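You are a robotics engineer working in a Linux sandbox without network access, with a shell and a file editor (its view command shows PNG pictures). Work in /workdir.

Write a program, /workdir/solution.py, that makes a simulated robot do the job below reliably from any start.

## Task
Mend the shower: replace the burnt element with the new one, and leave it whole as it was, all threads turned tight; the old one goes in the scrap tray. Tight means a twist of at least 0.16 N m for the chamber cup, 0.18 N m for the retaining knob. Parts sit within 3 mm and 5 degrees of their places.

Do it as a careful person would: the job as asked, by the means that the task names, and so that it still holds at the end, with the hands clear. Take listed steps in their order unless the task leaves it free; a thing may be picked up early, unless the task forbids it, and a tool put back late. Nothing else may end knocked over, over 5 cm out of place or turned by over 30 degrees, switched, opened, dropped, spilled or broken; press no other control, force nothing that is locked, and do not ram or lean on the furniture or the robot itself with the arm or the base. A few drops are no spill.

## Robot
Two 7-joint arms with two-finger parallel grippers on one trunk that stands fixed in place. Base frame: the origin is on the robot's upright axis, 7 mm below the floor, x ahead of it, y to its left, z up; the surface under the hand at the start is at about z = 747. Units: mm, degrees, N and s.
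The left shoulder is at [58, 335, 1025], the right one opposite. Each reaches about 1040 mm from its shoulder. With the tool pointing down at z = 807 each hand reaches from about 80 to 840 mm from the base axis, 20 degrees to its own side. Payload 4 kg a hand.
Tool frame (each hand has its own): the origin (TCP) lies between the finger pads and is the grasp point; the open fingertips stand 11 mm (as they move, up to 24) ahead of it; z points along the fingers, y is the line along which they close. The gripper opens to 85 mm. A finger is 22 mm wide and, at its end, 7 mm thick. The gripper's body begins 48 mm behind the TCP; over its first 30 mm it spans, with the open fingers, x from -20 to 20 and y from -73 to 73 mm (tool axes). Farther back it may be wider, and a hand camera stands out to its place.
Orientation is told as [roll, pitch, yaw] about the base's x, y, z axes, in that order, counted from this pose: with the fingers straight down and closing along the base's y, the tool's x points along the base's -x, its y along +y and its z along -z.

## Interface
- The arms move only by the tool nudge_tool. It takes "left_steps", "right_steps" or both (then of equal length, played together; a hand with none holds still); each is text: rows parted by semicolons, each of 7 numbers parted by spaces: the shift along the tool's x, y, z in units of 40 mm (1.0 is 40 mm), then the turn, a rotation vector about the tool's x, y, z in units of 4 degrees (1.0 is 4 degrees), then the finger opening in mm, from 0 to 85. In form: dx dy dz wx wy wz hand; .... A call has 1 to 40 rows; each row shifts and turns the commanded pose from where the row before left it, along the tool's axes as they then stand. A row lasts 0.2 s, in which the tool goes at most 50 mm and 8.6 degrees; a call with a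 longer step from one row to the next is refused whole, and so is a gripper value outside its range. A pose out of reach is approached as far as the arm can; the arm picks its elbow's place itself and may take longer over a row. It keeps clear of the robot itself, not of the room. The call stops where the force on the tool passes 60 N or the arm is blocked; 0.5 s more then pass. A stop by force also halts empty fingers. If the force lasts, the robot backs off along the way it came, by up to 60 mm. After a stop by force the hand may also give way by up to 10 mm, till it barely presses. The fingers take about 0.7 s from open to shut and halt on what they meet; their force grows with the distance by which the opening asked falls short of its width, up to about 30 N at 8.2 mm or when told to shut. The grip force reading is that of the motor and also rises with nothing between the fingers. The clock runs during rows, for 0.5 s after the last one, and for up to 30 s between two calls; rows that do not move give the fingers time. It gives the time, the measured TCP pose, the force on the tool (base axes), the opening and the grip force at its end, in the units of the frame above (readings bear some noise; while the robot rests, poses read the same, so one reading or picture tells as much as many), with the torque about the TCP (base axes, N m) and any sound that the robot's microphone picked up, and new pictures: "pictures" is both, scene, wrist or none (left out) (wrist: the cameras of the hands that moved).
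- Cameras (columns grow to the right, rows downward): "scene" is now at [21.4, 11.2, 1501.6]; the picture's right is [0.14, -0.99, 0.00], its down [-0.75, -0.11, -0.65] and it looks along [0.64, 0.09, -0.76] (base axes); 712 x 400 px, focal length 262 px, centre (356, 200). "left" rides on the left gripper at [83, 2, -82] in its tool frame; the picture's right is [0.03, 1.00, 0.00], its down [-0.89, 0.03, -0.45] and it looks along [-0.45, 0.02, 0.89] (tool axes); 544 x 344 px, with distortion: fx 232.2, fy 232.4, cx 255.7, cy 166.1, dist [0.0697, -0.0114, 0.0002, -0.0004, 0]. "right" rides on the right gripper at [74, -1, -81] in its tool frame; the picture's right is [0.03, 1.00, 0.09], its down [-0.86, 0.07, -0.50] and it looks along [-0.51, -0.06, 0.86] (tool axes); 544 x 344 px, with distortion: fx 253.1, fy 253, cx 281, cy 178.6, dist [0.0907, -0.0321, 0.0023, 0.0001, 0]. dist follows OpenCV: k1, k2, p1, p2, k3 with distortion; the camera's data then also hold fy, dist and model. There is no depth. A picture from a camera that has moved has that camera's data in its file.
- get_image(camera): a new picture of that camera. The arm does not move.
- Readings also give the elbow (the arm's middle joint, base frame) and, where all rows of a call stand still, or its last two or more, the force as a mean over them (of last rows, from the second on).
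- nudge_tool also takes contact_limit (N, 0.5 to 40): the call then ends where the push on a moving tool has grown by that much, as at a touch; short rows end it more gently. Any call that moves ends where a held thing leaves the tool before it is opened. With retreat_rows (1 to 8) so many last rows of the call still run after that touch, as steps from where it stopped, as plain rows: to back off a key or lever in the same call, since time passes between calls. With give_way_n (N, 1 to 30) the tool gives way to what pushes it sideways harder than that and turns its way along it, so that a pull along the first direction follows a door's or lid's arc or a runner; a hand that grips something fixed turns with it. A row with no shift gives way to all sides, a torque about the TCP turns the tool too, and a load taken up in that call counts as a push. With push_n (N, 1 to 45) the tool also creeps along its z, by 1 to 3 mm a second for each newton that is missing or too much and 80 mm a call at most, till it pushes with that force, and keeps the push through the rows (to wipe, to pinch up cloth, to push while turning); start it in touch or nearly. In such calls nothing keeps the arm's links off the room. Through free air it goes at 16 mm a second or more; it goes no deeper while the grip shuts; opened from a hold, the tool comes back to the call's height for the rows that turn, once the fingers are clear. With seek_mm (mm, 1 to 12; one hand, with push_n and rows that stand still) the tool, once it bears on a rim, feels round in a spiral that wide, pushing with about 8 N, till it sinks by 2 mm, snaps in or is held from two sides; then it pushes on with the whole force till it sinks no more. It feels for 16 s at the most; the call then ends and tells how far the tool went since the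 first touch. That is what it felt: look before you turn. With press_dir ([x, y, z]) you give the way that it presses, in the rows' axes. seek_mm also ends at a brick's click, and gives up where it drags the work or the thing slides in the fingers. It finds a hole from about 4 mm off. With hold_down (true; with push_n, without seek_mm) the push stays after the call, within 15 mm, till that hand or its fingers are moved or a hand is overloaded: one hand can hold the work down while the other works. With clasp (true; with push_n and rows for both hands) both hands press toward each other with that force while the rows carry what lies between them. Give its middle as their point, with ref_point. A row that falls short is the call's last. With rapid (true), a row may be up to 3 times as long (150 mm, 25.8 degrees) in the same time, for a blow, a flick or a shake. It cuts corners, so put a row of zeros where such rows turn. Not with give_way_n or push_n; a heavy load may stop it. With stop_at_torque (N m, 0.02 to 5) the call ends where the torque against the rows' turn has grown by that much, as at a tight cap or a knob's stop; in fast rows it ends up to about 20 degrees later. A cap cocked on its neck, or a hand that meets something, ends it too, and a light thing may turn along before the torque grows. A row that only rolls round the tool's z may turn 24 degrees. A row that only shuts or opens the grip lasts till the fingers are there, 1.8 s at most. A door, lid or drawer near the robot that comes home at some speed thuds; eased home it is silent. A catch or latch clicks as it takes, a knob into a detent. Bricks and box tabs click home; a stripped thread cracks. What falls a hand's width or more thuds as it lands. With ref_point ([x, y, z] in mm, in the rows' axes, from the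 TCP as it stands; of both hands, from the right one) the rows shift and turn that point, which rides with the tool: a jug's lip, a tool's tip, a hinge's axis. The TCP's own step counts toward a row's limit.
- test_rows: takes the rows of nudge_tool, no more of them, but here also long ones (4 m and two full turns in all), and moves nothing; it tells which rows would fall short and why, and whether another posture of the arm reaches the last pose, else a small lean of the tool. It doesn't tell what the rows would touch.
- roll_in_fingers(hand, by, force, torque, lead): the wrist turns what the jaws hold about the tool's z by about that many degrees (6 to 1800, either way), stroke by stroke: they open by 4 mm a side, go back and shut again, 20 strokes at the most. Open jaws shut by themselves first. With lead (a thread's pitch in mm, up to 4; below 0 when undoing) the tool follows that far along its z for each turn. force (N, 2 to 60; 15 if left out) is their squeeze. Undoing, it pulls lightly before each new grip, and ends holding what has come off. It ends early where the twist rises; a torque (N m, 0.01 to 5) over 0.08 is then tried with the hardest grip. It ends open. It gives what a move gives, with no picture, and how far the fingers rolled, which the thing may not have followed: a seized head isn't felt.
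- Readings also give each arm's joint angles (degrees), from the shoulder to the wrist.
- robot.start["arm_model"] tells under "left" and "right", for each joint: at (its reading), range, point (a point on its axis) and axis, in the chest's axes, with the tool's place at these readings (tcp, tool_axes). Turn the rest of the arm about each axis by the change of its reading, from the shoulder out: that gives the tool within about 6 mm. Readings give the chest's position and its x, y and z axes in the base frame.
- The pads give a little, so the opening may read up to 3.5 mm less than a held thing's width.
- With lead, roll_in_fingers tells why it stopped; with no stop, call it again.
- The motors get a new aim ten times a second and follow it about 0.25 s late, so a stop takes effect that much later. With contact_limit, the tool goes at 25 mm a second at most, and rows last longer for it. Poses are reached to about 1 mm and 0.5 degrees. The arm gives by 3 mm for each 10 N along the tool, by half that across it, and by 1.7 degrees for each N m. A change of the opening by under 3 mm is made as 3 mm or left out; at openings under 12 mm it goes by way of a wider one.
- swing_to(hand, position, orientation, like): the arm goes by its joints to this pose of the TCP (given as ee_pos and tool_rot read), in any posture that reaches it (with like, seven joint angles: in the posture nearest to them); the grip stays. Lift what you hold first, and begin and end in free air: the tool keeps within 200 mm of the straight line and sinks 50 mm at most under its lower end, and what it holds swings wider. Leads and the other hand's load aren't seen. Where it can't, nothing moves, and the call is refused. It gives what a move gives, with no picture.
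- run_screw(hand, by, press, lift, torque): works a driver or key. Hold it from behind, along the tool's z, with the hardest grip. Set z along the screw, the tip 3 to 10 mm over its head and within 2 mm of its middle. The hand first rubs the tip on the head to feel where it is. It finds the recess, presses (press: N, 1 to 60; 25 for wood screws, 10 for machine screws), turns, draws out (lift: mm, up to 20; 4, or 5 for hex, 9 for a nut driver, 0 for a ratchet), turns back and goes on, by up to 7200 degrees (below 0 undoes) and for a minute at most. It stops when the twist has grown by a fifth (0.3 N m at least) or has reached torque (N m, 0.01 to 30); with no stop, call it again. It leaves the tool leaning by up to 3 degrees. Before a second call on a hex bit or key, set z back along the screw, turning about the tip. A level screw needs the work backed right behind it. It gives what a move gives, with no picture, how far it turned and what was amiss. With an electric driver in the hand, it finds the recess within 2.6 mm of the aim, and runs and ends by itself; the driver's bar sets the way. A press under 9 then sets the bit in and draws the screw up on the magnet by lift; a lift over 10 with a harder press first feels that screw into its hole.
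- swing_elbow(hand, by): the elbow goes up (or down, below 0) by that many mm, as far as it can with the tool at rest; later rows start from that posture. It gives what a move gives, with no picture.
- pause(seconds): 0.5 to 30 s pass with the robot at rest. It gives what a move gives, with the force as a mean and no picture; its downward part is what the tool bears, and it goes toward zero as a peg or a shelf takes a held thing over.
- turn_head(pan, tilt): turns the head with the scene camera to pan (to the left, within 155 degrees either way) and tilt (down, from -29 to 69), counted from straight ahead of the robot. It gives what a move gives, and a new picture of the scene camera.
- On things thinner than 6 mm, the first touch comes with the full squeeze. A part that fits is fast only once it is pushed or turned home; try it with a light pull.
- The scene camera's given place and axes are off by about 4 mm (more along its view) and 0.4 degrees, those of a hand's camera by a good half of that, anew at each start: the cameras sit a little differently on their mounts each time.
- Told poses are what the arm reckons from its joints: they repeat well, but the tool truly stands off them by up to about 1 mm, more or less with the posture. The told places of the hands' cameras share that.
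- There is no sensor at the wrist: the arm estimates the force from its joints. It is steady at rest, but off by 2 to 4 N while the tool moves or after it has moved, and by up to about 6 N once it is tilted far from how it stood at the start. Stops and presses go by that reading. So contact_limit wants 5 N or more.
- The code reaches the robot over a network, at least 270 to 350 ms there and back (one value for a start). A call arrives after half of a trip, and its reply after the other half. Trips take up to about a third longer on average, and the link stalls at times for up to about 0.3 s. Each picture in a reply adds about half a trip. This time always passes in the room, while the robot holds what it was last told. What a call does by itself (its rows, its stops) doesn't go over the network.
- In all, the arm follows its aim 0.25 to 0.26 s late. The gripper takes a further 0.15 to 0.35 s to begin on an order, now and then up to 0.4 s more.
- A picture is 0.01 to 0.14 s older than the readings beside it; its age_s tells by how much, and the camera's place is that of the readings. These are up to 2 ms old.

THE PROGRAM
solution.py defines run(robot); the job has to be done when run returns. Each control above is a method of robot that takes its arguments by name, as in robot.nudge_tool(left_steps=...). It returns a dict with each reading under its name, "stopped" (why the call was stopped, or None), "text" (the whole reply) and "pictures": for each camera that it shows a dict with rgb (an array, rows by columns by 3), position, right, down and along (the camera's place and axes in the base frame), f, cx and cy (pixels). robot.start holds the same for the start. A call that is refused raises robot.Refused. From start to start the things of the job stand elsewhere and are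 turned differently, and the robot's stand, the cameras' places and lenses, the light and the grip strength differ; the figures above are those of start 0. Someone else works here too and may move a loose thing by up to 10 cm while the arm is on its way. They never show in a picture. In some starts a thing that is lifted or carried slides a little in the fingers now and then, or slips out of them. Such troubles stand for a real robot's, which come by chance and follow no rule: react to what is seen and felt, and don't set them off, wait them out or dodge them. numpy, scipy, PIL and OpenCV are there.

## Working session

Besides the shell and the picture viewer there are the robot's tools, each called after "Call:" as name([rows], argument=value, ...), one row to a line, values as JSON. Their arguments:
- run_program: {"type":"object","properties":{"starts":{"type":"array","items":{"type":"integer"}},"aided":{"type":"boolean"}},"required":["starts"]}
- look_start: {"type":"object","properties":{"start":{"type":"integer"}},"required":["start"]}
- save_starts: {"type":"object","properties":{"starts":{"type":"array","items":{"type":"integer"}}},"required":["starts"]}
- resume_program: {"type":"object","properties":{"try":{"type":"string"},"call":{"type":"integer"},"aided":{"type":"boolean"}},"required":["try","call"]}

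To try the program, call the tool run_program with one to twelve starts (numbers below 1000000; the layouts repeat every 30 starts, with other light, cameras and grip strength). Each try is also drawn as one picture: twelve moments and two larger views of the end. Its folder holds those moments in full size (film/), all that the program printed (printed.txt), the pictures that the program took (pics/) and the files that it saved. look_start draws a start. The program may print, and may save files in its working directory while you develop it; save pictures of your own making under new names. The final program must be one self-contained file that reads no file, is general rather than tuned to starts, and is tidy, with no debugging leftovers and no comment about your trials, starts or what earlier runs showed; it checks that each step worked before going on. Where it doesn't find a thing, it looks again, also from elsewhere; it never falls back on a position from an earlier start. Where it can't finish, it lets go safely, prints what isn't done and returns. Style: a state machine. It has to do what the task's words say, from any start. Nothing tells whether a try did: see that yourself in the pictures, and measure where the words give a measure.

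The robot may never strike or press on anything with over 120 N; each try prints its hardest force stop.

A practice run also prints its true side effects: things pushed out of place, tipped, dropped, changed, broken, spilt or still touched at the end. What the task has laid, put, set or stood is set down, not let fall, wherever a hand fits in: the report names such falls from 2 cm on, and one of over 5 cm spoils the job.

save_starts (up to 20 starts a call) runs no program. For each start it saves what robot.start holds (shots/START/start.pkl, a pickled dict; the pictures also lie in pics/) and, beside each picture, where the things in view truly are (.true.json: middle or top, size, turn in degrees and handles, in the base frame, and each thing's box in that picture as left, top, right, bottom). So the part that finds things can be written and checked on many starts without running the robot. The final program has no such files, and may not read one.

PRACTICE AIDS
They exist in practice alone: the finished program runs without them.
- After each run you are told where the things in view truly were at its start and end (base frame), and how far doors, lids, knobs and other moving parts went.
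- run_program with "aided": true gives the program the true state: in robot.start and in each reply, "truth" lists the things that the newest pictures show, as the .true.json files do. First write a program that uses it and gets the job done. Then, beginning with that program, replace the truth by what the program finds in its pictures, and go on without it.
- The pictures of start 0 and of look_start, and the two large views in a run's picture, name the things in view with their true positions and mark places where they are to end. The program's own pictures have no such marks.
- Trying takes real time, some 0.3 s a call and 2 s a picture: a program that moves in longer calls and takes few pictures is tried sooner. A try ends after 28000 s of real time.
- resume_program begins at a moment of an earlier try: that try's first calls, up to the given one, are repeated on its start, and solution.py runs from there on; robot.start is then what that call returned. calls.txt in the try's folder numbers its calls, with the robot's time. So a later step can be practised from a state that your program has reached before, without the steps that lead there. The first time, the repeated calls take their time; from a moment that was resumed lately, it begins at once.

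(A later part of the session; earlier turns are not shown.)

```bash
cd /workdir && cat src/70_skills.py
```

```text
# ---------------------------------------------------------------- handling

SNUG, TIGHT = 0.35, 0.42    # N m: ends the quick strokes; is then measured at rest
PUSH_HOME = (20, 32, 45)    # N, tried in turn on the element's push fit
SAFE_PULL = 12.0            # N, less than the shower weighs


class Hand(Arm):
    """An arm with its camera, and what it can do with the parts."""

    def __init__(self, robot, side, bench):
        super().__init__(robot, side, bench)
        self.fix = self.white = None    # the camera's mount error and its colour of white
        self.shower = None              # the shower's foot, as this arm reckons it
        self.scale = 1.0

    # ---- looking and feeling

    def look(self):
        picture = self.robot.get_image(camera=self.side)["pictures"][self.side]
        return View(picture, self.fix, self.pose, self.width, self.white)

    def look_from(self, point, roll=0.0):
        self.travel(self.leant(self.cleared(self.stance(point, roll))))
        return self.look()

    def look_over(self, point, height):
        """A view of the point from above and a little short of it, clear of the fingers."""
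        return self.look_from(point + Z * height - unit(level(point - self.shoulder)) * 15)

    def look_round(self, point, rolls):
        views = [self.look_from(point, rolls[0])]
        for by in np.diff(rolls):
            self.roll(by)
            views.append(self.look())
        return views

    def touch(self, top, force=None):
        """Feel with shut fingers how high a top stands that is expected at this point.

        With a force, it is first pressed down with that.
        """
        above = self.leant(self.stance(top + Z * 40, np.clip(self.roll_of(self.aim), -ROLL, ROLL)))
        tool = Pose(top - above.axis * fingertip(0), above.R)
        self.travel(tool.shifted(Z * 16))
        self.set_fingers(0)
        if not self.feel(tool.shifted(-Z * 14), step=1.5):
            raise Setback("the fingers felt nothing where the top should be")
        if force:
            self.press(force)
            return self.touch(top)
        height = self.pose.out(hand_points(0))[:, 2].min()
        self.go(tool.shifted(Z * 16))
        self.set_fingers(WIDE)
        dbg('touch', 'height-top %.2f' % (height - top[2]))  #dbg
        return height

    def survey(self):
        """Measure the closed shower's place and size, and with them this hand's camera."""
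        self.fix = self.white = None
        foot = self.bench.shower
        views = [self.look_over(foot.out(Z * SHOWER.height), 100)]
        guess = spot(views[0], SHOWER, level_ground(foot.p[2]), foot)
        if not guess:
            raise Setback(f"the {self.side} camera does not show the shower")
        rough = fit(views, SHOWER, Pose(guess.p), 10, 0, size=0.04, reaches=(14, 8, 4, 2))
        shape = SHOWER.scaled(rough.scale)
        views += self.look_round(rough.pose.out(Z * (shape.height + 50)), (0, 120, -120))
        settings = dict(tilt=0, size=0.04, mount=(2.5, 0.3), reaches=(10, 5, 3, 2, 2))
        seen = fit(views, shape, rough.pose, (5, 5, 8), **settings)
        if seen.support < 0.6 or seen.holes < 25:
            raise Setback(f"what the {self.side} camera shows is not the closed shower")
        top = seen.pose.out(Z * shape.height * seen.scale)
        top[2] = self.touch(top)
        found = fit(views, shape, Pose(top - Z * shape.height), (3, 3, 0), **settings)
        self.shower, self.fix, self.scale = found.pose, found.fix, rough.scale * found.scale
        for view in views:
            view.camera = view.told @ self.fix
        pixels, paints = cover_pixels(views[1], SHOWER.scaled(self.scale), self.shower)
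        self.white = np.percentile(sample(views[1].rgb, pixels[paints == "white"]), 20, axis=0) / 0.86
        dbg('survey', top, 'scale %.3f %.3f D %.1f' % (rough.scale * seen.scale, self.scale, self.scale * 124), self.fix.p, self.white, 'sup %.2f' % found.support, truth('retaining knob'), truth('spray plate'))  #dbg
        return views

    def see_shower(self):
        """Find the shower's axis anew. Returns "knob", "plate", "burnt element" or None: what shows on top."""
        side = 1 if self.roll_of(self.aim) > 0 else -1
        views = self.look_round(self.shower.out(Z * (SHOWER.height * self.scale + 50)), (80 * side, -80 * side))
        settings = dict(tilt=0, size=0.005, reaches=(14, 8, 4, 2, 2))
        found = fit(views, BOWL.under(PLATE, PLATE_SEAT).scaled(self.scale), self.shower, 4, **settings)
        covered = found.holes > 25
        if not covered:
            found = fit(views, OPEN_SHOWER.scaled(self.scale), self.shower, (4, 4, 0.5), **settings)
        dbg('see_shower', found.pose.p - self.shower.p, 'sup %.2f holes %d' % (found.support, found.holes), truth('clamped shower body'))  #dbg
        if found.support < 0.5:
            raise Setback("the shower is not where it was")
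        self.shower = self.shower.shifted(level(found.pose.p - self.shower.p))

        def shows(paint, height):
            face = self.shower.out(Shape([(8, height, height, paint)]).rims() * self.scale)
            dbg('shows', paint, [sample(view.match(paint), view.project(face)).mean() for view in views])  #dbg
            return np.mean([sample(view.match(paint), view.project(face)) for view in views]) > 0.3

        if covered:
            return "knob" if shows("blue", SHOWER.height) else "plate"
        return "burnt element" if shows("char", ELEMENT_SEAT + BURNT.height) else None

    def measure(self, part):
        """Look at the part closely from two sides, following it if it has moved. True if it is there."""
        for _ in range(3):
            aimed = part.middle
            point = aimed + Z * (part.shape.height / 2 + 50)
            outside = np.clip(wrap(bearing(aimed - self.shoulder) - bearing(aimed - self.shower.p)), -100, 100)
            rolls = sorted((outside - 45, outside + 45), key=lambda roll: abs(roll - self.roll_of(self.aim)))
            views = [self.look_from(point, rolls[0])]
            guess = self.bench.spot(views[0], part, part.pose)
            if not guess:
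                return False
            part.pose = guess
            if length(level(part.middle - aimed)) > 40:
                continue
            views.append(self.look_from(point, rolls[1]))
            sight = unit(part.middle - views[0].camera.p)
            found = max((fit(views, part.shape, guess.shifted(sight * depth), 5, 10, reaches=(8, 5, 3, 2, 2))
                         for depth in (0, -7, 7, -14)), key=lambda found: found.support)
            dbg('   free fit', found.pose.out(Z * part.shape.height / 2), found.pose.axis, 'sup %.2f' % found.support)  #dbg
            found = self.settled(views, part, found)
            dbg('measure', part.name, found.pose.out(Z * part.shape.height / 2), found.pose.axis, 'sup %.2f' % found.support, [round(likeness(view, part.shape, found.pose), 2) for view in views], truth(part.name))  #dbg
            if found.support > 0.5 and min(likeness(view, part.shape, found.pose) for view in views) > 0.25:
                part.pose = found.pose
                return True
        return False

    def settled(self, views, part, found):
        """The fit again, with the part standing or lying flat, if it nearly does so."""
        axis, middle = found.pose.axis, found.pose.out(Z * part.shape.height / 2)
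        flat = np.ptp(self.bench.heights(found.pose.out(part.shape.rims() * [0.3, 0.3, 1]), 0, part)) == 0
        lying = turn(Z * bearing(axis)) @ turn(Y * (90 - part.shape.taper))
        for axes, tilt in [(np.eye(3), 0), (turn(Y * 180), 0)] + [(lying, (10, 0))] * int(flat):
            if angle_between(axis, axes[:, 2]) < 16:
                rest = Pose(middle - axes[:, 2] * part.shape.height / 2, axes)
                return fit(views, part.shape, rest, 3, tilt, reaches=(5, 3, 2, 2))
        return found

    def find(self, part, expected=True):
        """Measure the part where it is expected, or else search for it all round the shower."""
        front = bearing(-self.shower.p)
        lookouts = [self.shower.p + heading(front + by) * 200 for by in (0, 45, -45, 90, -90)]
        lookouts.sort(key=lambda point: length(point - part.pose.p))
        lookouts.insert(0, level(part.pose.p) + Z * self.shower.p[2])
        self.set_fingers(WIDE)
        if expected and self.measure(part):
            return
        for point in lookouts:
            guess = self.bench.spot(self.look_over(point, 200), part)
            if guess:
                part.pose = guess
                if self.measure(part):
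                    return
        raise Setback(f"the {part.name} is nowhere to be seen")

    # ---- picking and placing

    def reach_round(self, tool, width):
        """Come down to the pose with the fingers open round a thing of this width."""
        self.set_fingers(width + 20)
        self.travel(tool.shifted(Z * 30))
        if self.feel(tool, step=3.0) and self.pose.p[2] > tool.p[2] + 3:
            raise Setback("something is in the way of the fingers")

    def shut_on(self, part, width):
        self.set_fingers(0)
        dbg('shut', part.name, 'w-width %.1f' % (self.width - width), 'off', self.pose.into(part.middle))  #dbg
        if not -4.5 < self.width - width < 2.5:
            raise Setback(f"the fingers missed the {part.name}")
        closing = self.pose.R[:, 1]
        part.pose = part.pose.shifted(closing * (closing @ (self.pose.p - part.middle)))

    def hold(self, part):
        self.load, self.held, part.mounted = part, self.pose.inverse() @ part.pose, False
        self.first_sight = self.look()
        dbg('base', part.name, truth_in(self, part))  #dbg

    def take(self, part, lean=0.0):
        """Grip an upright part along its axis. Shutting from two sides centres it in the fingers."""
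        def grip(roll):
            return self.stance(part.grip_point, roll, -part.pose.axis)

        def cramped(rolls):
            room = min(self.room(grip(roll), 6, part.width + 20, part) for roll in np.linspace(*rolls, 5))
            return room < 3, abs(rolls[0] - self.roll_of(self.aim)) + abs(rolls[1])

        pairs = [(roll - by, roll + by) for roll in range(-105, 106, 15) for by in (45, -45)]
        first, second = min(pairs, key=cramped)
        self.reach_round(grip(first), part.width)
        self.shut_on(part, part.width)
        self.set_fingers(part.width + 16)
        self.roll(second - first)
        self.go(grip(second) @ Pose(np.zeros(3), turn(Y * lean)))
        self.shut_on(part, part.width)
        self.hold(part)

    def check_hold(self):
        """See whether the load has slid in the fingers, and allow for it."""
        shape, expected = self.load.shape, self.pose @ self.held
        found = fit([self.look()], shape, expected, 4, 8, reaches=(14, 8, 4, 2, 2))
        ends = np.array([0 * Z, Z * shape.height])
        slid = np.linalg.norm(found.pose.out(ends) - expected.out(ends), axis=1).max()
        dbg('hold', self.load.name, 'slid %.1f sup %.2f' % (slid, found.support), ((found.pose.out(ends) - expected.out(ends)) @ self.pose.R).ravel(), truth_in(self, self.load))  #dbg

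    def placings(self, part, held, axes):
        """Poses of the part, resting on free spots with these axes turned about the vertical, that the arm can make."""
        for spot_ in self.bench.free_spots(part, self.shoulder)[:40:4]:
            poses = [part.shape.resting(turn(Z * yaw) @ axes, spot_) for yaw in range(0, 360, 15)]
            tools = [pose @ held.inverse() for pose in poses]
            good = [pose for pose, tool in zip(poses, tools)
                    if self.is_easy(tool) and self.room(tool, 10, WIDE, part) > 3]
            if good:
                return good
        return []

    def put_aside(self, axis=Z):
        """Set the load down on a free spot, standing (axis up) or lying (axis level)."""
        part = self.load

        def effort(pose):
            tool = pose @ self.held.inverse()
            crosswise = abs(pose.axis @ unit(level(pose.p - self.shoulder)))
            inward = pose.axis @ unit(level(self.shower.p - pose.p))
            return (abs(self.roll_of(tool) - self.roll_of(self.aim)) + 3 * abs(self.posture(tool)[5] - 65)
                    + 400 * crosswise + 100 * inward)

        poses = self.placings(part, self.held, turn_onto(part.pose.axis, axis) @ part.pose.R)
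        if not poses:
            raise Setback(f"there is no free spot for the {part.name}")
        self.set_down(min(poses, key=effort))

    def set_down(self, pose):
        """Lower the load until it rests at about this pose, let go and back off."""
        part = self.load
        self.travel(self.leant(pose.shifted(Z * 15) @ self.held.inverse()))
        self.check_hold()
        tool = self.leant(pose @ self.held.inverse())
        self.go(tool.shifted(Z * 12))
        if not self.feel(tool.shifted(-Z * 16)) or self.pose.p[2] > tool.p[2] + 9:
            raise Setback(f"the {part.name} did not come to rest where it should")
        dbg('set_down', part.name, 'dz %.1f' % (self.pose.p[2] - tool.p[2]))  #dbg
        self.let_go()

    def let_go(self):
        self.load = None
        self.set_fingers(self.width + 20)
        self.go(self.aim.shifted(Z * 35), step=15)

    def slanted_grips(self, part):
        """Fingertip grips on a part that lies or stands on its head, as (tool pose, width)."""
        axis = part.pose.axis
        ring = part.handle if axis[2] > -0.7 else part.shape.rings[0]
        middle = part.pose.out(Z * (ring.low + ring.high) / 2)
        across = [unit(np.cross(Z, axis))] if axis[2] > -0.7 else [heading(a) for a in range(0, 180, 30)]
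        lines = [(middle, line, 2 * ring.radius, 0.55 * ring.radius) for line in across]
        if abs(axis[2]) < 0.5 and part.shape.height < 60:
            lines += [(part.middle, axis, part.shape.height, depth) for depth in (6, 0, -5)]
        for point, line, width, depth in lines:
            for slant in (45, -35, 35, -45, 0, 20, -20):
                for closing in (line, -line):
                    down = unit(closing * closing[2] - Z)
                    axes = np.c_[np.cross(closing, down), closing, down] @ turn(Y * slant)
                    yield Pose(point - axes @ [-3 * np.sign(slant), 0, fingertip(width) - depth], axes), width

    def turn_up(self, part, margin):
        """Stand the part up if it can be gripped for that; else lay it down where it can."""
        grips = [(tool, width) for tool, width in self.slanted_grips(part) if self.is_easy(tool)
                 and min(self.room(tool, margin, width + more, part) for more in (0, 20)) > 1]
        plans = [(tool, width, Z) for tool, width in grips if tool.axis @ part.pose.axis < -0.45]
        for tool, width in sorted(grips, key=lambda grip: round(grip[0].axis[2], 1)):
            lying = part.pose.axis if part.pose.axis[2] > -0.7 else -tool.axis
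            plans.append((tool, width, unit(level(lying))))
        for tool, width, axis in plans:
            if self.placings(part, tool.inverse() @ part.pose, turn_onto(part.pose.axis, axis) @ part.pose.R):
                dbg('turn_up', 'width %.0f' % width, 'tool axis', tool.axis, 'x', tool.R[:, 0], 'goal', axis, np.round(self.posture(tool)))  #dbg
                self.reach_round(tool, width)
                self.shut_on(part, width)
                self.hold(part)
                self.put_aside(axis)
                return
        raise Setback(f"the {part.name} lies where it can't be gripped")

    def stand_up(self, part, margin=6.0, expected=True):
        """Find the part, and leave it standing upright."""
        for _ in range(5):
            self.find(part, expected)
            if part.upright:
                return
            self.turn_up(part, margin)
            expected = True
        raise Setback(f"the {part.name} won't stand up")

    # ---- work on the shower

    def lean_for(self, point):
        return angle_between(self.leant(self.stance(point)).axis, -Z)

    def lift_off(self, part, lean=0.0):
        """Grip a part that sits on the shower unthreaded, and draw it off."""
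        self.reach_round(self.stance(part.grip_point) @ Pose(np.zeros(3), turn(Y * lean)), part.width)
        self.shut_on(part, part.width)
        self.hold(part)
        dbg_pull(self)  #dbg
        self.draw_up(self.cleared(self.aim, 6).p[2] - self.aim.p[2])

    def draw_up(self, by):
        """Pull the load straight up; where it sticks, ease it with a twist and pull again."""
        start = self.aim
        for twist in (0, 15, -15, 0):
            if not self.feel(start.shifted(Z * by).rolled(twist), SAFE_PULL, 3.0):
                return
        self.feel(start.shifted(-Z))
        part, self.load = self.load, None
        part.mounted = True
        raise Setback(f"the {part.name} does not come off the shower with a light pull")

    def regrip(self, part, height, roll, opening):
        """Let go of a part on its thread, roll back and grip it again."""
        point = level(self.shower.p) + Z * height
        self.go(Pose(point, self.aim.R))
        self.set_fingers(part.width + 14)
        self.roll(roll - self.roll_of(self.aim))
        self.go(self.stance(point, roll))
        self.set_fingers(opening)

    def unscrew(self, part):
        """Undo the part stroke by stroke, until a light pull lifts it."""
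        self.reach_round(self.stance(part.grip_point, ROLL), part.width)
        self.shut_on(part, part.width)
        for stroke in range(1, 15):
            self.roll(-2 * ROLL, -1.8, step=15)
            height = self.pose.p[2]
            self.feel(self.aim.shifted(Z * 9), step=1.2)
            dbg('unscrew', 'h %.1f rise %.1f' % (height - part.grip_point[2], self.pose.p[2] - height))  #dbg
            if self.pose.p[2] > height + 6:
                part.pose = part.pose.shifted(Z * (self.pose.p[2] - part.grip_point[2]))
                self.hold(part)
                return
            self.regrip(part, min(height, part.grip_point[2] + 2 + stroke * part.pitch * ROLL / 180), ROLL, 0)
        raise Setback(f"the {part.name} does not come off its thread")

    def over_seat(self):
        return (self.pose @ self.held).p[2] - self.shower.p[2] - self.load.seat

    def offer(self, roll):
        """Lower the load onto the shower's axis until it has found its way in."""
        part = self.load

        def tool(over):
            foot = self.shower.p + Z * (part.seat + over)
            pose = Pose(foot) @ self.held.inverse()
            return pose.turned(turn(Z * (self.roll_of(pose) - roll)), foot)

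        clear = tool(CLEARANCE - self.room(tool(0)))
        self.travel(clear)
        self.check_hold()
        self.go(clear)
        self.feel(tool(-5))
        dbg('offer', part.name, 'over %.1f' % self.over_seat(), 'foot off', level((self.pose @ self.held).p - self.shower.p))  #dbg
        if part.entry < self.over_seat() < part.shape.height + 15:
            self.press(8, seek_mm=5)
            dbg('offer sought', part.name, 'over %.1f' % self.over_seat(), 'foot off', level((self.pose @ self.held).p - self.shower.p))  #dbg
            self.feel(self.aim.shifted(-Z * (self.over_seat() + 5)))
        if self.over_seat() > part.entry:
            self.draw_up(clear.p[2] - self.aim.p[2])
            raise Setback(f"the {part.name} does not find its way in")

    def screw_down(self, part):
        """Run the gripped part down its thread and turn it tight. Returns the twist measured."""
        gentle = self.width - 4
        self.set_fingers(gentle)
        for _ in range(int(part.turns * 180 / ROLL) + 9):
            feed = part.pitch * ROLL / 180 + 0.6
            snug = self.roll(ROLL - self.roll_of(self.aim), feed, step=12, stop_at_torque=SNUG)
            dbg('screw', snug, 'z %.1f roll %.0f' % (self.pose.p[2] - self.shower.p[2] - part.seat - part.handle.high + 1, self.roll_of(self.pose)), self.reading("ft_torque")[2], self.reading("ft_force"))  #dbg
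            self.regrip(part, self.pose.p[2], -ROLL, 0 if snug else gentle)
            if snug:
                twist = self.tighten()
                if twist > TIGHT:
                    return twist
                self.set_fingers(gentle)
        raise Setback(f"the {part.name} does not get tight")

    def tighten(self):
        """Turn on in small steps until the twist, read at rest, is enough. Returns the last twist."""
        unloaded = max(self.reading("ft_torque")[2], 0.0)
        for _ in range(30):
            self.roll(1.2)
            twist = self.reading("ft_torque")[2] - unloaded
            dbg('twist %.2f (%.2f)' % (twist, unloaded))  #dbg
            if twist > TIGHT:
                break
        return twist
```

```bash
cd /workdir && cat src/80_job.py src/50_bench.py
```

```text
# ---------------------------------------------------------------- the job

class Repair:
    """The state machine. Each state does one step, checks it, and returns the next state."""

    TRIES = 5
    HEAD_TURNS = ((0, 52), (12, 46), (-12, 58), (25, 52), (-25, 52))

    def __init__(self, robot):
        self.robot, self.bench = robot, Bench()
        self.parts = self.bench.parts
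        self.hands = [Hand(robot, side, self.bench) for side in ("left", "right")]
        self.working = self.hands[0]
        self.setbacks = Counter()
        self.scale = 1.0
        self.aside = []         # what has been taken off the shower, in that order
        self.undone = ["take the burnt element out and put it in the scrap tray",
                       "fit the new element", "leave the shower closed and tight"]

    def run(self):
        redo = {self.check_tray: self.scrap_burnt_element, self.check_new_element: self.fit_new_element}
        state = self.look_around
        state = dbg_resume(self) or state  #dbg
        while state:
            dbg_state(state.__name__, self)  #dbg
            try:
                state = state()
            except (Setback, self.robot.Refused) as trouble:
                print(f"{state.__name__}: {trouble}")
                self.setbacks[state] += 1
                self.free_hands()
                state = redo.get(state, state) if self.setbacks[state] < self.TRIES else None
        self.withdraw()
        print("Not done: " + "; ".join(self.undone) if self.undone else "The shower is mended.")

    # ---- states

    def look_around(self):
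        """Find the mat, the shower and the tray, and let each hand measure the shower."""
        tries = self.setbacks[self.look_around]
        for hand in self.hands:
            hand.swing_home()
        scene = self.scene(tries)
        self.bench.see_mat(scene, ROUGH_HEIGHT)
        shower = spot(scene, SHOWER, level_ground(ROUGH_HEIGHT))
        if not shower:
            raise Setback("the shower is not in view")
        self.map_bench(scene, Pose(shower.p), 0.0)
        for hand in self.hands:
            views = self.use(hand).survey()
        self.scale = np.mean([hand.scale for hand in self.hands])
        seen = fit([scene], SHOWER.scaled(self.scale), Pose(shower.p), 10, 0, reaches=(3, 2, 2)).pose
        rays = [unit(pose.out(Z * PLATE_SEAT) - scene.camera.p) for pose in (seen, hand.shower)]
        scene.camera = scene.camera.turned(turn_onto(*rays), scene.camera.p)
        self.bench.see_mat(scene, hand.shower.p[2])
        self.map_bench(scene, hand.shower, stand_direction(views, hand.shower, self.scale))
        return self.stand_new_element

    def stand_new_element(self):
        """Find the new element and stand it on its foot, ready to be taken."""
        known = "new element" in self.parts
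        across_from_tray = Pose(2 * self.bench.shower.p - self.bench.tray.pose.p)
        part = self.parts.setdefault("new element", Part("new element", self.scale, across_from_tray))
        self.use(self.nearest(part.pose.p)).stand_up(part, self.margin(self.stand_new_element), known)
        return self.open_shower

    def open_shower(self):
        """Take off what is on top and put it aside, until the burnt element shows."""
        hand = self.use(self.nearest(self.bench.shower.p))
        top = hand.see_shower() or "cup"
        if top == "burnt element" and "cover" not in self.parts and self.parts["plate"].mounted:
            self.join_cover()
        stack = [self.parts[name] for name in ("cover", "knob", "plate", "cup") if name in self.parts]
        if top == "burnt element":
            self.aside = stack
            for part in stack:
                part.mounted = False
            return self.scrap_burnt_element
        part = self.parts.get(top, stack[0])
        part.mount(hand.shower)
        if part.pitch:
            hand.unscrew(part)
            hand.draw_up(BURNT.height * self.scale)
            if part.name == "knob" and self.plate_came_along(hand):
                hand.hold(self.join_cover())
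        else:
            hand.lift_off(part)
        hand.put_aside()
        return self.open_shower

    def scrap_burnt_element(self):
        """Pull the burnt element and set it down in the tray."""
        hand, part = self.use(self.nearest(self.bench.tray.pose.p)), self.parts["burnt element"]
        if hand.see_shower() == part.name:
            part.mount(hand.shower)
            hand.lift_off(part, hand.lean_for(part.grip_point + Z * 30))
        else:
            hand.stand_up(part, self.margin(self.scrap_burnt_element))
            hand.take(part)
        self.see_tray(hand)
        tray = self.bench.tray
        floor = level(tray.pose.p) + Z * tray.floor
        poses = [Pose(floor, turn(Z * yaw)) for yaw in range(0, 360, 15)]

        def awkward(pose):
            wanted = pose.shifted(Z * 15) @ hand.held.inverse()
            tool = hand.leant(wanted)
            return (hand.room(tool) < 0, not hand.is_easy(tool), hand.room(tool, 30) < -20,
                    20 * angle_between(tool.axis, wanted.axis) + abs(hand.roll_of(tool)))

        hand.set_down(min(poses, key=awkward))
        return self.check_tray

    def check_tray(self):
        hand, part = self.use(self.nearest(self.bench.tray.pose.p)), self.parts["burnt element"]
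        view = self.see_tray(hand)
        pose = self.bench.spot(view, part, part.pose)
        if pose:
            part.pose = pose
        else:
            hand.find(part)
        if self.bench.tray.gap(part.middle) > -8:
            raise Setback("the burnt element is not in the tray")
        self.undone.pop(0)
        return self.fit_new_element

    def fit_new_element(self):
        """Push the new element into the socket."""
        part = self.parts["new element"]
        hand = self.use(self.nearest(part.pose.p))
        hand.see_shower()
        top = hand.shower.out(Z * (part.seat + part.shape.height))
        lean = hand.lean_for(top + Z * 35)
        hand.stand_up(part, self.margin(self.fit_new_element))
        if length(level(part.middle - top)) < OPEN_SHOWER.radius:
            hand.lift_off(part, lean)
            hand.put_aside()
            hand.stand_up(part)
        hand.take(part, lean)
        hand.heard = ""
        hand.offer(0.0)
        hand.press(PUSH_HOME[0])
        dbg('pushed', 'over %.1f' % hand.over_seat(), hand.heard)  #dbg
        hand.let_go()
        part.mount(hand.shower)
        return self.check_new_element

    def check_new_element(self):
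        """It has to have snapped in, and to stand at its height."""
        hand, part = self.working, self.parts["new element"]
        top = part.pose.out(Z * part.shape.height)
        for force in PUSH_HOME[1:]:
            proud = hand.touch(top, None if hand.snapped else force) - top[2]
            if hand.snapped and abs(proud) < 2:
                self.undone.pop(0)
                return self.close_shower
        raise Setback(f"the new element is not home, it stands {proud:.1f} mm proud")

    def close_shower(self):
        """Put back the last thing taken off, turn it tight, and feel that it sits at its height."""
        hand, part = self.use(self.nearest(self.bench.shower.p)), self.aside[-1]
        hand.see_shower()
        if part.mounted:
            hand.unscrew(part)
            hand.draw_up(BURNT.height * self.scale)
            hand.put_aside()
        hand.stand_up(part, self.margin(self.close_shower))
        hand.take(part)
        hand.offer(-ROLL if part.pitch else 0.0)
        hand.load = None
        part.mount(hand.shower)
        if part.pitch:
            twist = hand.screw_down(part)
            print(f"The {part.name} took a twist of {twist:.2f} N m.")
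        hand.let_go()
        if part.pitch:
            top = part.pose.out(Z * part.shape.height)
            proud = hand.touch(top) - top[2]
            if abs(proud) > 1.8:
                raise Setback(f"the {part.name} is tight {proud:.1f} mm off its seat")
        self.aside.pop()
        return self.close_shower if self.aside else self.check_shower

    def check_shower(self):
        if self.use(self.nearest(self.bench.shower.p)).see_shower() != "knob":
            raise Setback("the shower does not look whole")
        self.undone.pop(0)
        return None

    # ---- helpers

    def nearest(self, point):
        return min(self.hands, key=lambda hand: length(point - hand.shoulder))

    def use(self, hand):
        """The hand, once the other one is out of its way."""
        for other in self.hands:
            if other is not hand:
                other.go_home()
        self.working = hand
        return hand

    def margin(self, state):
        """How far the fingers keep from edges when picking; more after each setback."""
        return 6.0 + 5.0 * (self.setbacks[state] % 3)

    def scene(self, tries=0):
        pan, tilt = self.HEAD_TURNS[tries % len(self.HEAD_TURNS)]
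        return View(self.robot.turn_head(pan=pan, tilt=tilt)["pictures"]["scene"])

    def map_bench(self, scene, shower, direction):
        self.bench.set_shower(shower, self.scale, direction)
        self.bench.see_leaflet(scene)
        if not self.bench.see_tray(scene):
            raise Setback("the scrap tray is not in view")
        for name in ("burnt element", "cup", "plate", "knob"):
            self.parts[name] = Part(name, self.scale, shower)
            self.parts[name].mount(shower)
        dbg('bench', shower.p, direction, 'mat', self.bench.mat.pose.p, self.bench.mat.half, 'leaflet gap %.0f' % self.bench.leaflet.gap(shower.p), self.bench.leaflet.half, truth('clamped shower body'))  #dbg

    def see_tray(self, hand):
        """Look at the tray from close by, as it may have been moved. Returns the view."""
        for tries in range(3):
            view = hand.look_over(self.bench.tray.pose.p, 130)
            if self.bench.see_tray(view):
                return view
            hand.go_home()
            self.bench.see_tray(self.scene(tries))
        raise Setback("the scrap tray is not in view")

    def cover_pose(self):
        return self.parts["knob"].pose @ Pose(Z * (CUP_SEAT - KNOB_SEAT) * self.scale)

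    def plate_came_along(self, hand):
        """Undoing the knob may undo the cup's thread instead; then the spray holes hang under the knob."""
        found = fit([hand.look()], COVER.scaled(self.scale), self.cover_pose(), (2, 2, 6), 2, reaches=(14, 8, 4, 2, 2))
        dbg('came along', found.holes, found.pose.p - self.cover_pose().p)  #dbg
        return found.holes > 20

    def join_cover(self):
        self.parts["cover"] = Part("cover", self.scale, self.cover_pose())
        for name in ("cup", "plate", "knob"):
            del self.parts[name]
        return self.parts["cover"]

    def free_hands(self):
        """After a setback: set down what is held, open the fingers and back off upward."""
        hand = self.working
        for step in ([hand.put_aside] if hand.load else []) + [hand.let_go]:
            try:
                step()
            except (Setback, self.robot.Refused) as trouble:
                print(f"freeing the {hand.side} hand: {trouble}")

    def withdraw(self):
        for hand in self.hands:
            try:
                hand.go_home()
            except (Setback, self.robot.Refused) as trouble:
                print(f"withdrawing the {hand.side} hand: {trouble}")


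def run(robot):
    robot = DevRobot(robot)  #dbg
    Repair(robot).run()
    dbg_end()  #dbg
# ---------------------------------------------------------------- the bench

ROUGH_HEIGHT = 750.0    # of the work surface, good for the first look only
MAT_THICKNESS = 11.0
TRAY_RIM, TRAY_FLOOR = 21.0, 4.0
LEAFLET_HEIGHT = 280.0


class Block:
    """An upright prism on a rectangle grown by corner; hollow down to its floor, if it has one."""

    WALL = 5.0

    def __init__(self, pose, half, top, corner=0.0, floor=None):
        self.pose, self.half, self.top, self.corner = pose, np.array(half), top, corner
        self.floor = top if floor is None else floor

    def gap(self, points):
        """The level distance from its side, below 0 inside."""
        beyond = np.abs(self.pose.into(points)[..., :2]) - self.half
        return np.linalg.norm(np.maximum(beyond, 0), axis=-1) + np.minimum(beyond.max(-1), 0) - self.corner

    def heights(self, points, margin):
        gap = self.gap(points)
        return np.where(gap > margin, -np.inf, np.where(gap < -self.WALL - margin, self.floor, self.top))


def part_blocks(part):
    rise, run = abs(part.pose.axis[2]), length(level(part.pose.axis))
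    for ring in part.shape.rings:
        middle, half = part.pose.out(Z * (ring.low + ring.high) / 2), (ring.high - ring.low) / 2
        yield Block(Pose(middle), (0, 0), middle[2] + half * rise + ring.radius * run,
                    np.hypot(ring.radius, half * run))


class Bench:
    """What stands where on the work surface, as a map of heights."""

    def __init__(self):
        self.mat = self.tray = self.leaflet = self.shower = None
        self.body = []
        self.parts = {}

    def see_mat(self, scene, height):
        plan = floor_plan(scene, height)
        teal = (scene.redness < -0.2) & (scene.blueness > 0.05) & (np.linalg.norm(level(plan), axis=2) < 1200)
        teal &= scene.brightness > np.median(np.append(scene.brightness[teal], 0)) - 0.35
        self.mat = Block(*patch(scene, teal, height), height)
        if self.mat.half.min() < 120:
            raise Setback("the work mat is not in view")
        scene.rgb[self.mat.gap(plan) > 120] = 0
        scene.balance(scene.brightest(self.mat.gap(plan) < 0))

    def see_tray(self, view):
        """Take the tray's place from the view, if that shows all of it."""
        rim = self.mat.top + TRAY_RIM
        near = self.mat.gap(floor_plan(view, rim)) < 120
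        pose, half = patch(view, near & (view.redness > 0.7), rim - 3)
        whole = 35 < half.min() < 65 and 50 < half.max() < 85
        dbg('tray', pose.p, half, whole, truth('scrap tray'))  #dbg
        if whole:
            self.tray = Block(pose, half, rim, floor=self.mat.top + TRAY_FLOOR)
        return whole

    def see_leaflet(self, scene):
        plan = floor_plan(scene, self.mat.top)
        paper = ((scene.match("white") > 0.2) & (self.mat.gap(plan) < 0)).astype(np.uint8)
        shower = scene.project(self.shower.out(SHOWER.rims() * [1.3, 1.3, 1.1]))
        cv2.fillConvexPoly(paper, cv2.convexHull(shower.astype(np.int32)), 0)
        paper = cv2.morphologyEx(paper, cv2.MORPH_CLOSE, np.ones((3, 9)))
        self.leaflet = Block(*patch(scene, paper, self.mat.top), self.mat.top + LEAFLET_HEIGHT, 8)

    def set_shower(self, shower, scale, direction):
        self.shower, foot = shower, shower.p[2]
        stand = Pose(shower.p, turn(Z * direction))
        self.body = [
            Block(stand @ Pose(X * 17.5 * scale), np.array([88, 75]) * scale, foot + 11 * scale),
            Block(stand @ Pose(X * 85 * scale), np.array([28, 22]) * scale, foot + 80 * scale),
            Block(stand, (0, 0), foot + 78 * scale, 63 * scale, floor=foot + 62 * scale),
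            Block(stand, (0, 0), foot + 73 * scale, 21 * scale),
        ]

    def things(self, without=None):
        """The blocks of everything but the mat and the given part."""
        parts = [part for part in self.parts.values() if part is not without]
        return [self.tray, self.leaflet, *self.body, *(b for part in parts for b in part_blocks(part))]

    def heights(self, points, margin=0.0, without=None):
        """The height of the highest thing within the margin round each point."""
        tops = [block.heights(points, margin) for block in [self.mat] + self.things(without)]
        return np.maximum(np.max(tops, axis=0), self.mat.top - MAT_THICKNESS)

    def spot(self, view, part, last=None):
        """The pose at which the view shows the part resting on the bench, or None."""
        blocks = [block for block in [self.mat] + self.things(part) if block is not self.leaflet]
        blocks.sort(key=lambda block: -block.floor)

        def ground(view, pixel, over):
            ray = view.rays(pixel)[0]
            for block in blocks + [None]:
                floor = block.floor if block else self.mat.top - MAT_THICKNESS
                point = view.camera.p + ray * (floor + over - view.camera.p[2]) / min(ray[2], -0.01)
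                if not block or block.gap(point) < 0:
                    return point

        def possible(point):
            return length(point - self.shower.p) < 450 and self.mat.gap(point) < 240 and self.leaflet.gap(point) > 0

        return spot(view, part.shape, ground, last, possible)

    def free_spots(self, part, shoulder):
        """Bare, level places for the part in easy reach of the shoulder, the best first."""
        steps = np.arange(-280, 281, 20)
        spots = self.shower.p + grid(steps, steps, [0])
        radius = max(part.shape.radius, part.shape.height / 2)
        from_shower = np.linalg.norm(spots - self.shower.p, axis=1)
        from_shoulder = np.linalg.norm(level(spots - shoulder), axis=1)
        edge = self.mat.gap(spots)
        room = np.min([block.gap(spots) for block in self.things(part)], axis=0) - radius
        bare = ((np.abs(edge) > radius + 20) & (edge < 150) & (room > 40) & (self.leaflet.gap(spots) > 150)
                & (from_shower > 170) & (from_shower < 280) & (np.abs(from_shoulder - 540) < 140))
        cost = 0.3 * from_shower + 0.5 * np.abs(from_shoulder - 550) - np.minimum(room, 70) + 40 * (edge > 0)
        spots[:, 2] = self.mat.top - MAT_THICKNESS * (edge > 0)
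        return spots[bare][np.argsort(cost[bare])]
```

```bash
cd /workdir && cat src/30_vision.py src/40_finding.py
```

```text
# ---------------------------------------------------------------- seeing

# Each paint's redness, blueness and brightness (logarithms, against white) and their spreads.
PAINTS = {
    "white": ((0.0, 0.0, -0.05), (0.07, 0.08, 0.3)),
    "blue": ((-0.4, 0.72, -0.2), (0.22, 0.24, 0.5)),
    "grey": ((0.0, 0.03, -0.5), (0.07, 0.08, 0.35)),
    "cream": ((0.04, -0.14, -0.1), (0.07, 0.08, 0.4)),
    "coil": ((0.02, -0.05, -0.6), (0.08, 0.11, 0.4)),
    "brass": ((0.18, -0.8, -0.7), (0.18, 0.3, 0.6)),
    "char": ((0.16, -0.17, -1.2), (0.12, 0.11, 0.35)),
}


def fingertip(opening):
    """How far the fingertips stand ahead of the TCP at this opening."""
    return float(np.interp(opening, [0, 20, 40, 60, 85], [24, 23.8, 22, 18.3, 11]))


def sample(image, pixels):
    """The image's values at the given pixels, interpolated."""
    if not len(pixels):
        return np.zeros(pixels.shape[:-1] + image.shape[2:])
    where = np.clip(pixels, -1e4, 1e4).astype(np.float32).reshape(len(pixels), -1, 2)
    found = cv2.remap(image, where, None, cv2.INTER_LINEAR, borderMode=cv2.BORDER_REPLICATE)
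    return found.reshape(pixels.shape[:-1] + image.shape[2:])


class View:
    """A picture with its camera. fix is the measured error of the camera's mount."""

    def __init__(self, picture, fix=None, tool=None, opening=85.0, white=None):
        self.rgb = cv2.GaussianBlur(picture["rgb"].astype(np.float32), (0, 0), 0.7)
        self.balance(self.brightest() if white is None else white)
        axes = np.array([picture["right"], picture["down"], picture["along"]], float).T
        self.told = Pose(picture["position"], Rotation.from_matrix(axes).as_matrix())
        self.camera = self.told @ fix if fix else self.told
        self.focal = np.array([picture["f"], picture.get("fy", picture["f"])], float)
        self.centre = np.array([picture["cx"], picture["cy"]], float)
        self.dist = np.array(picture.get("dist", np.zeros(5)), float)
        self.size = np.array(self.rgb.shape[1::-1])
        self.tool, self.opening = tool, opening

    def brightest(self, mask=...):
        colours = self.rgb[mask].reshape(-1, 3)
        paleness = colours.min(1)
        return 0.95 * colours[paleness >= np.percentile(paleness, 95)].mean(0)

    def balance(self, white):
        red, green, blue = np.moveaxis(np.log(self.rgb / np.float32(white) + 0.02), -1, 0)
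        self.redness, self.blueness = red - green, blue - (red + green) / 2
        self.brightness = np.maximum(np.maximum(red, green), blue)
        self.matches = {}

    def match(self, paint):
        """For each pixel, how much it looks like the paint, from 0 to 1."""
        if paint not in self.matches:
            tones = self.redness, self.blueness, self.brightness
            misses = [(tone - mean) / spread for tone, mean, spread in zip(tones, *PAINTS[paint])]
            self.matches[paint] = np.exp(-0.5 * sum(miss ** 2 for miss in misses))
            if paint in ("white", "cream"):
                overexposed = (self.rgb.max(2) > 250) & (self.rgb.min(2) > 190)
                self.matches[paint][overexposed] = 0.8
        return self.matches[paint]

    def project(self, points, camera=None):
        local = (camera or self.camera).into(points)
        x, y = np.moveaxis(local[..., :2] / np.maximum(local[..., 2:], 1.0), -1, 0)
        k1, k2, p1, p2, k3 = self.dist
        r2 = np.minimum(x * x + y * y, 3.0)
        gain = 1 + r2 * (k1 + r2 * (k2 + r2 * k3))
        bent = np.stack([x * gain + 2 * p1 * x * y + p2 * (r2 + 2 * x * x),
                         y * gain + 2 * p2 * x * y + p1 * (r2 + 2 * y * y)], -1)
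        return bent * self.focal + self.centre

    def rays(self, pixels):
        flat = ((np.asarray(pixels, float) - self.centre) / self.focal).reshape(-1, 1, 2)
        flat = cv2.undistortPoints(flat, np.eye(3), self.dist).reshape(-1, 2)
        return unit(np.c_[flat, np.ones(len(flat))]) @ self.camera.R.T

    def on_plane(self, pixels, point, normal=Z):
        rays = self.rays(pixels)
        along = ((point - self.camera.p) @ normal) / (rays @ normal)
        return self.camera.p + rays * along[:, None]

    def sees(self, points):
        """Which points lie in the picture and not behind the hand's own fingers."""
        pixels = self.project(points)
        seen = np.all((pixels > 3) & (pixels < self.size - 4), -1)
        if self.tool is not None:
            eye = self.tool.into(self.camera.p)
            rays = self.tool.into(points) - eye
            tip, gap = fingertip(self.opening), self.opening / 2
            for side in (13.0, 0.0, -13.0):
                share = (side - eye[0]) / np.minimum(rays[..., 0], -1e-6)
                y = np.abs(eye[1] + share * rays[..., 1])
                back = tip + 2 - eye[2] - share * rays[..., 2]
                finger = (back > 0) & (y > gap - 2) & (y < gap + 16 + 1.5 * np.maximum(back - 25, 0))
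                seen &= ~((share < 1.05) & (finger | (back > 66)))
        return seen


Outline = namedtuple("Outline", "points pixels normals")


def outline(view, shape, pose, spacing=3.0):
    """Where the part's paints meet each other or the background, as the view shows them."""
    eye = pose.into(view.camera.p)
    step = spacing * length(eye - Z * shape.height / 2) / view.focal[0]
    points, tangents = [], []
    for ring in shape.rings:
        round_ = np.linspace(0, 2 * np.pi, max(8, int(2 * np.pi * ring.radius / step)), endpoint=False)
        circle = np.c_[np.cos(round_), np.sin(round_), 0 * round_]
        for z in (ring.low, ring.high):
            points.append(circle * ring.radius + Z * z)
            tangents.append(np.cross(Z, circle))
        if length(eye[:2]) > ring.radius:
            count = max(1, int((ring.high - ring.low) / step))
            heights = ring.low + (np.arange(count) + 0.5) * (ring.high - ring.low) / count
            for side in (-1, 1):
                flank = bearing(eye) + side * np.degrees(np.arccos(ring.radius / length(eye[:2])))
                points.append(heading(flank) * ring.radius + heights[:, None] * Z)
                tangents.append(np.tile(Z, (count, 1)))
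    points, tangents = np.vstack(points), np.vstack(tangents)
    pixels = view.project(pose.out(points))
    normals = unit(view.project(pose.out(points + 0.1 * tangents)) - pixels)[:, ::-1] * [1, -1]
    paints = np.array([ring.paint for ring in shape.rings] + ["none"])
    one, other = (paints[shape.cast(eye, view.rays(pixels + side * normals) @ pose.R)[0]]
                  for side in (-0.4, 0.4))
    in_front = shape.cast(eye, unit(points - eye))[1] > np.linalg.norm(points - eye, axis=1) - 1.0
    keep = (one != other) & (one != "bowl") & (other != "bowl") & in_front & view.sees(pose.out(points))
    return Outline(points[keep], pixels[keep], normals[keep])


def edge_marks(view, shape, pose, reach):
    """The outline, moved onto the picture's strongest edges within reach (pixels)."""
    line = outline(view, shape, pose)
    if not len(line.points):
        return line
    offsets = np.arange(-reach - 1, reach + 1.01, 0.5)
    profile = np.sqrt(sample(view.rgb, line.pixels[:, None] + offsets[:, None] * line.normals[:, None]))
    slope = np.linalg.norm(profile[:, 2:] - profile[:, :-2], axis=2)
    peak = (slope[:, 1:-1] >= slope[:, :-2]) & (slope[:, 1:-1] > slope[:, 2:])
    merit = peak * slope[:, 1:-1] * np.exp(-0.5 * (offsets[2:-2] / reach) ** 2)
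    rows, best = np.arange(len(merit)), merit.argmax(1)
    before, top, after = (slope[rows, best + k] for k in range(3))
    shift = offsets[2:-2][best] + 0.25 * (after - before) / np.maximum(2 * top - before - after, 1e-6)
    keep = merit[rows, best] > 0.25
    return Outline(line.points[keep], (line.pixels + shift[:, None] * line.normals)[keep],
                   line.normals[keep])


def dark_dots(view):
    """Pixels of small dark spots on a bright ground."""
    grey = view.rgb.mean(2)
    ground = cv2.morphologyEx(grey, cv2.MORPH_CLOSE, cv2.getStructuringElement(cv2.MORPH_ELLIPSE, (9, 9)))
    depth = (ground - grey) / np.maximum(ground, 1)
    count, labels, stats, _ = cv2.connectedComponentsWithStats((depth > 0.1).astype(np.uint8))
    rows, columns = np.indices(grey.shape)
    mass, x, y = (np.bincount(labels.ravel(), ((depth - 0.1) * k).ravel(), count)
                  for k in (1, columns, rows))
    keep = (stats[:, 2:4].max(1) <= 10) & (mass > 0.1)
    return np.c_[x[keep], y[keep]] / mass[keep, None]


def hole_marks(view, shape, pose):
    """The spray holes in the picture, each matched to the nearest circle of holes."""
    dots = dark_dots(view)
    if not len(dots):
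        return Outline(np.zeros((0, 3)), dots, dots)
    spots = level(pose.into(view.on_plane(dots, pose.out(Z * shape.sieve), pose.axis)))
    misses = np.abs(np.linalg.norm(spots, axis=1)[:, None] - SIEVE_RADII * shape.scale)
    points = unit(spots) * SIEVE_RADII[misses.argmin(1), None] * shape.scale + Z * shape.sieve
    along = view.project(pose.out(points + np.cross(Z, unit(spots)))) - view.project(pose.out(points))
    keep = (misses.min(1) < 3.0) & view.sees(pose.out(points))
    return Outline(points[keep], dots[keep], (unit(along)[:, ::-1] * [1, -1])[keep])


Fit = namedtuple("Fit", "pose scale fix support holes")


def fit(views, shape, pose, shift, tilt, size=0.0, mount=(0.0, 0.0), reaches=(6, 4, 2, 2)):
    """Move the shape from the given pose until it matches the pictures.

    shift (along the pose's axes), tilt, size and mount (the camera's place and turn) tell how
    far each may plausibly be off. support is the share of the outline that ends on an edge.
    """
    slack = np.r_[np.ones(3) * shift, np.ones(2) * tilt, size, np.repeat(mount, 3)]
    free = slack > 0

    def unpack(values):
        x = np.zeros(len(slack))
        x[free] = values * slack[free]
        middle = pose.out(Z * shape.height / 2)
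        moved = pose.turned(turn(pose.R @ [x[3], x[4], 0]), middle).shifted(pose.R @ x[:3])
        return moved.shifted(-moved.axis * shape.height * x[5]), 1 + x[5], Pose(x[6:9], turn(x[9:]))

    def misses(values):
        moved, scale, fix = unpack(values)
        return [((view.project(moved.out(line.points * scale), camera @ fix) - line.pixels)
                 * line.normals).sum(1) for view, camera, line, _ in marks]

    def cost(values):
        miss = np.concatenate([m / noise for m, (*_, noise) in zip(misses(values), marks)])
        return np.r_[np.sign(miss) * np.sqrt(np.log1p(miss ** 2)), values]

    cameras = [view.camera for view in views]
    values = np.zeros(free.sum())
    for reach in reaches:
        moved, scale, fix = unpack(values)
        sized, marks = shape.scaled(scale), []
        for view, camera in zip(views, cameras):
            view.camera = camera @ fix
            lines = [(edge_marks(view, sized, moved, reach), max(0.7, reach / 3))]
            if shape.sieve and reach <= 2:
                lines.append((hole_marks(view, sized, moved), 0.25))
            marks += [(view, camera, line._replace(points=line.points / scale), noise)
                      for line, noise in lines]
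        values = least_squares(cost, values, diff_step=None, max_nfev=12).x
    moved, scale, fix = unpack(values)
    final = [(np.abs(m), noise < 0.5) for m, (*_, noise) in zip(misses(values), marks)]
    expected = sum(len(outline(view, shape.scaled(scale), moved).points) for view in views)
    for view, camera in zip(views, cameras):
        view.camera = camera
    return Fit(moved, scale, fix,
               sum((m < 1.0).sum() for m, is_hole in final if not is_hole) / max(expected, 20),
               sum((m < 0.6).sum() for m, is_hole in final if is_hole) / len(views))


# ---------------------------------------------------------------- finding

def cover_pixels(view, shape, pose):
    """Pixels on and round the part that the fingers don't hide, and the paint due at each."""
    corners = view.project(pose.out(shape.rims(8)))
    middle, span = (corners.max(0) + corners.min(0)) / 2, np.ptp(corners, axis=0)
    steps = np.linspace(-0.6, 0.6, 24)
    pixels = middle + span * grid(steps, steps)
    rays = view.rays(pixels)
    first, _ = shape.cast(pose.into(view.camera.p), rays @ pose.R)
    paints = np.array([ring.paint for ring in shape.rings] + ["none"])[first]
    seen = view.sees(view.camera.p + rays * length(pose.out(Z * shape.height / 2) - view.camera.p))
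    seen &= (seen & (first >= 0)).sum() > 0.5 * (first >= 0).sum()
    return pixels[seen], paints[seen]


def likeness(view, shape, pose):
    """How well the picture's colours match the part at this pose, from 0 to 1."""
    pixels, paints = cover_pixels(view, shape, pose)
    scores, weights = [], []
    for paint in PAINTS.keys() & set(paints):
        match = sample(view.match(paint), pixels)
        around = match[paints == "none"].sum() / max((paints == "none").sum(), 1)
        scores.append(np.log(max(match[paints == paint].mean() * (1 - around), 0.03)))
        weights.append((paints == paint).sum())
    return float(np.exp(np.average(scores, weights=weights))) if scores else 0.0


def blobs(view, paint, radius):
    """The pixels where patches of the paint, of about this radius, stand out; the clearest first."""
    match = view.match(paint)
    strength = cv2.GaussianBlur(match, (0, 0), 0.5 * radius) - cv2.blur(match, (int(5 * radius),) * 2)
    peaks = (strength == cv2.dilate(strength, np.ones((int(2 * radius) + 1,) * 2))) & (strength > 0.05)
    rows, columns = np.nonzero(peaks)
    return np.c_[columns, rows][np.argsort(-strength[peaks])[:30]]


def attitudes(shape):
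    """The ways in which the part may rest, as axes."""
    if shape.sieve:
        return [np.eye(3)]
    directions = [Z, -Z] + [heading(degrees) for degrees in range(0, 360, 15)]
    return [turn_onto(Z, direction) for direction in directions]


def spot(view, shape, ground, last=None, possible=lambda point: True):
    """The pose at which the picture shows the part best, or None.

    ground(view, pixel, over) gives the point on the pixel's ray that lies so high over what
    a part could rest on. last is where the part is expected; possible(point) bounds the search.
    """
    guesses = [last] if last else []
    rests = [shape.resting(axes, np.zeros(3)) for axes in attitudes(shape)]
    distance = length(ground(view, view.centre, shape.height / 2) - view.camera.p)
    for ring in {ring.paint: ring for ring in sorted(shape.rings) if ring.paint in PAINTS}.values():
        pixels = blobs(view, ring.paint, min(ring.radius * view.focal[0] / distance, 60))
        for pixel in [pixel for pixel in pixels if possible(ground(view, pixel, ring.radius))][:3]:
            for rest in rests:
                middle = rest.out(Z * (ring.low + ring.high) / 2)
                guesses.append(rest.shifted(ground(view, pixel, middle[2]) - middle))
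    guesses.sort(key=lambda pose: -likeness(view, shape, pose))
    best, best_score = None, 0.15
    for guess in guesses[:4]:
        found = fit([view], shape, guess, 5, 2 if shape.sieve else 10, reaches=(8, 5, 3, 2))
        score = likeness(view, shape, found.pose) * found.support
        dbg('guess', found.pose.p, found.pose.axis, 'sup %.2f score %.2f' % (found.support, score))  #dbg
        if score > best_score:
            best, best_score = found.pose, score
    return best


def level_ground(height):
    return lambda view, pixel, over: view.on_plane(pixel, Z * (height + over))[0]


def patch(view, mask, height):
    """The rectangle (pose, half sides) round the mask's largest patch, taken to lie level."""
    mask = cv2.morphologyEx(mask.astype(np.uint8), cv2.MORPH_OPEN, np.ones((3, 3)))
    borders, _ = cv2.findContours(mask, cv2.RETR_EXTERNAL, cv2.CHAIN_APPROX_NONE)
    if not borders:
        return Pose(Z * height), np.zeros(2)
    border = view.on_plane(max(borders, key=cv2.contourArea)[:, 0], Z * height)
    (x, y), sides, yaw = cv2.minAreaRect(border[:, :2].astype(np.float32))
    return Pose([x, y, height], turn(Z * yaw)), np.array(sides) / 2


def floor_plan(view, height):
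    """For each pixel, the point that it shows on a level plane."""
    rays = view.rays(grid(np.arange(view.size[0]), np.arange(view.size[1])))
    points = view.camera.p + rays * (height - view.camera.p[2]) / np.minimum(rays[:, 2:], -0.01)
    return points.reshape(view.size[1], view.size[0], 3)


def stand_direction(views, shower, scale):
    """The bearing from the shower's axis to the post of its blue stand."""
    plate = grid(np.linspace(-68, 103, 36), np.linspace(-73, 73, 30), [10]) * scale
    masks = [np.float32(view.blueness > np.maximum(0.15, -view.redness)) for view in views]

    def blue(degrees):
        points = Pose(shower.p, turn(Z * degrees)).out(plate)
        return sum(sample(mask, view.project(points)) @ view.sees(points) for view, mask in zip(views, masks))

    return max(range(-180, 180, 2), key=blue)
```

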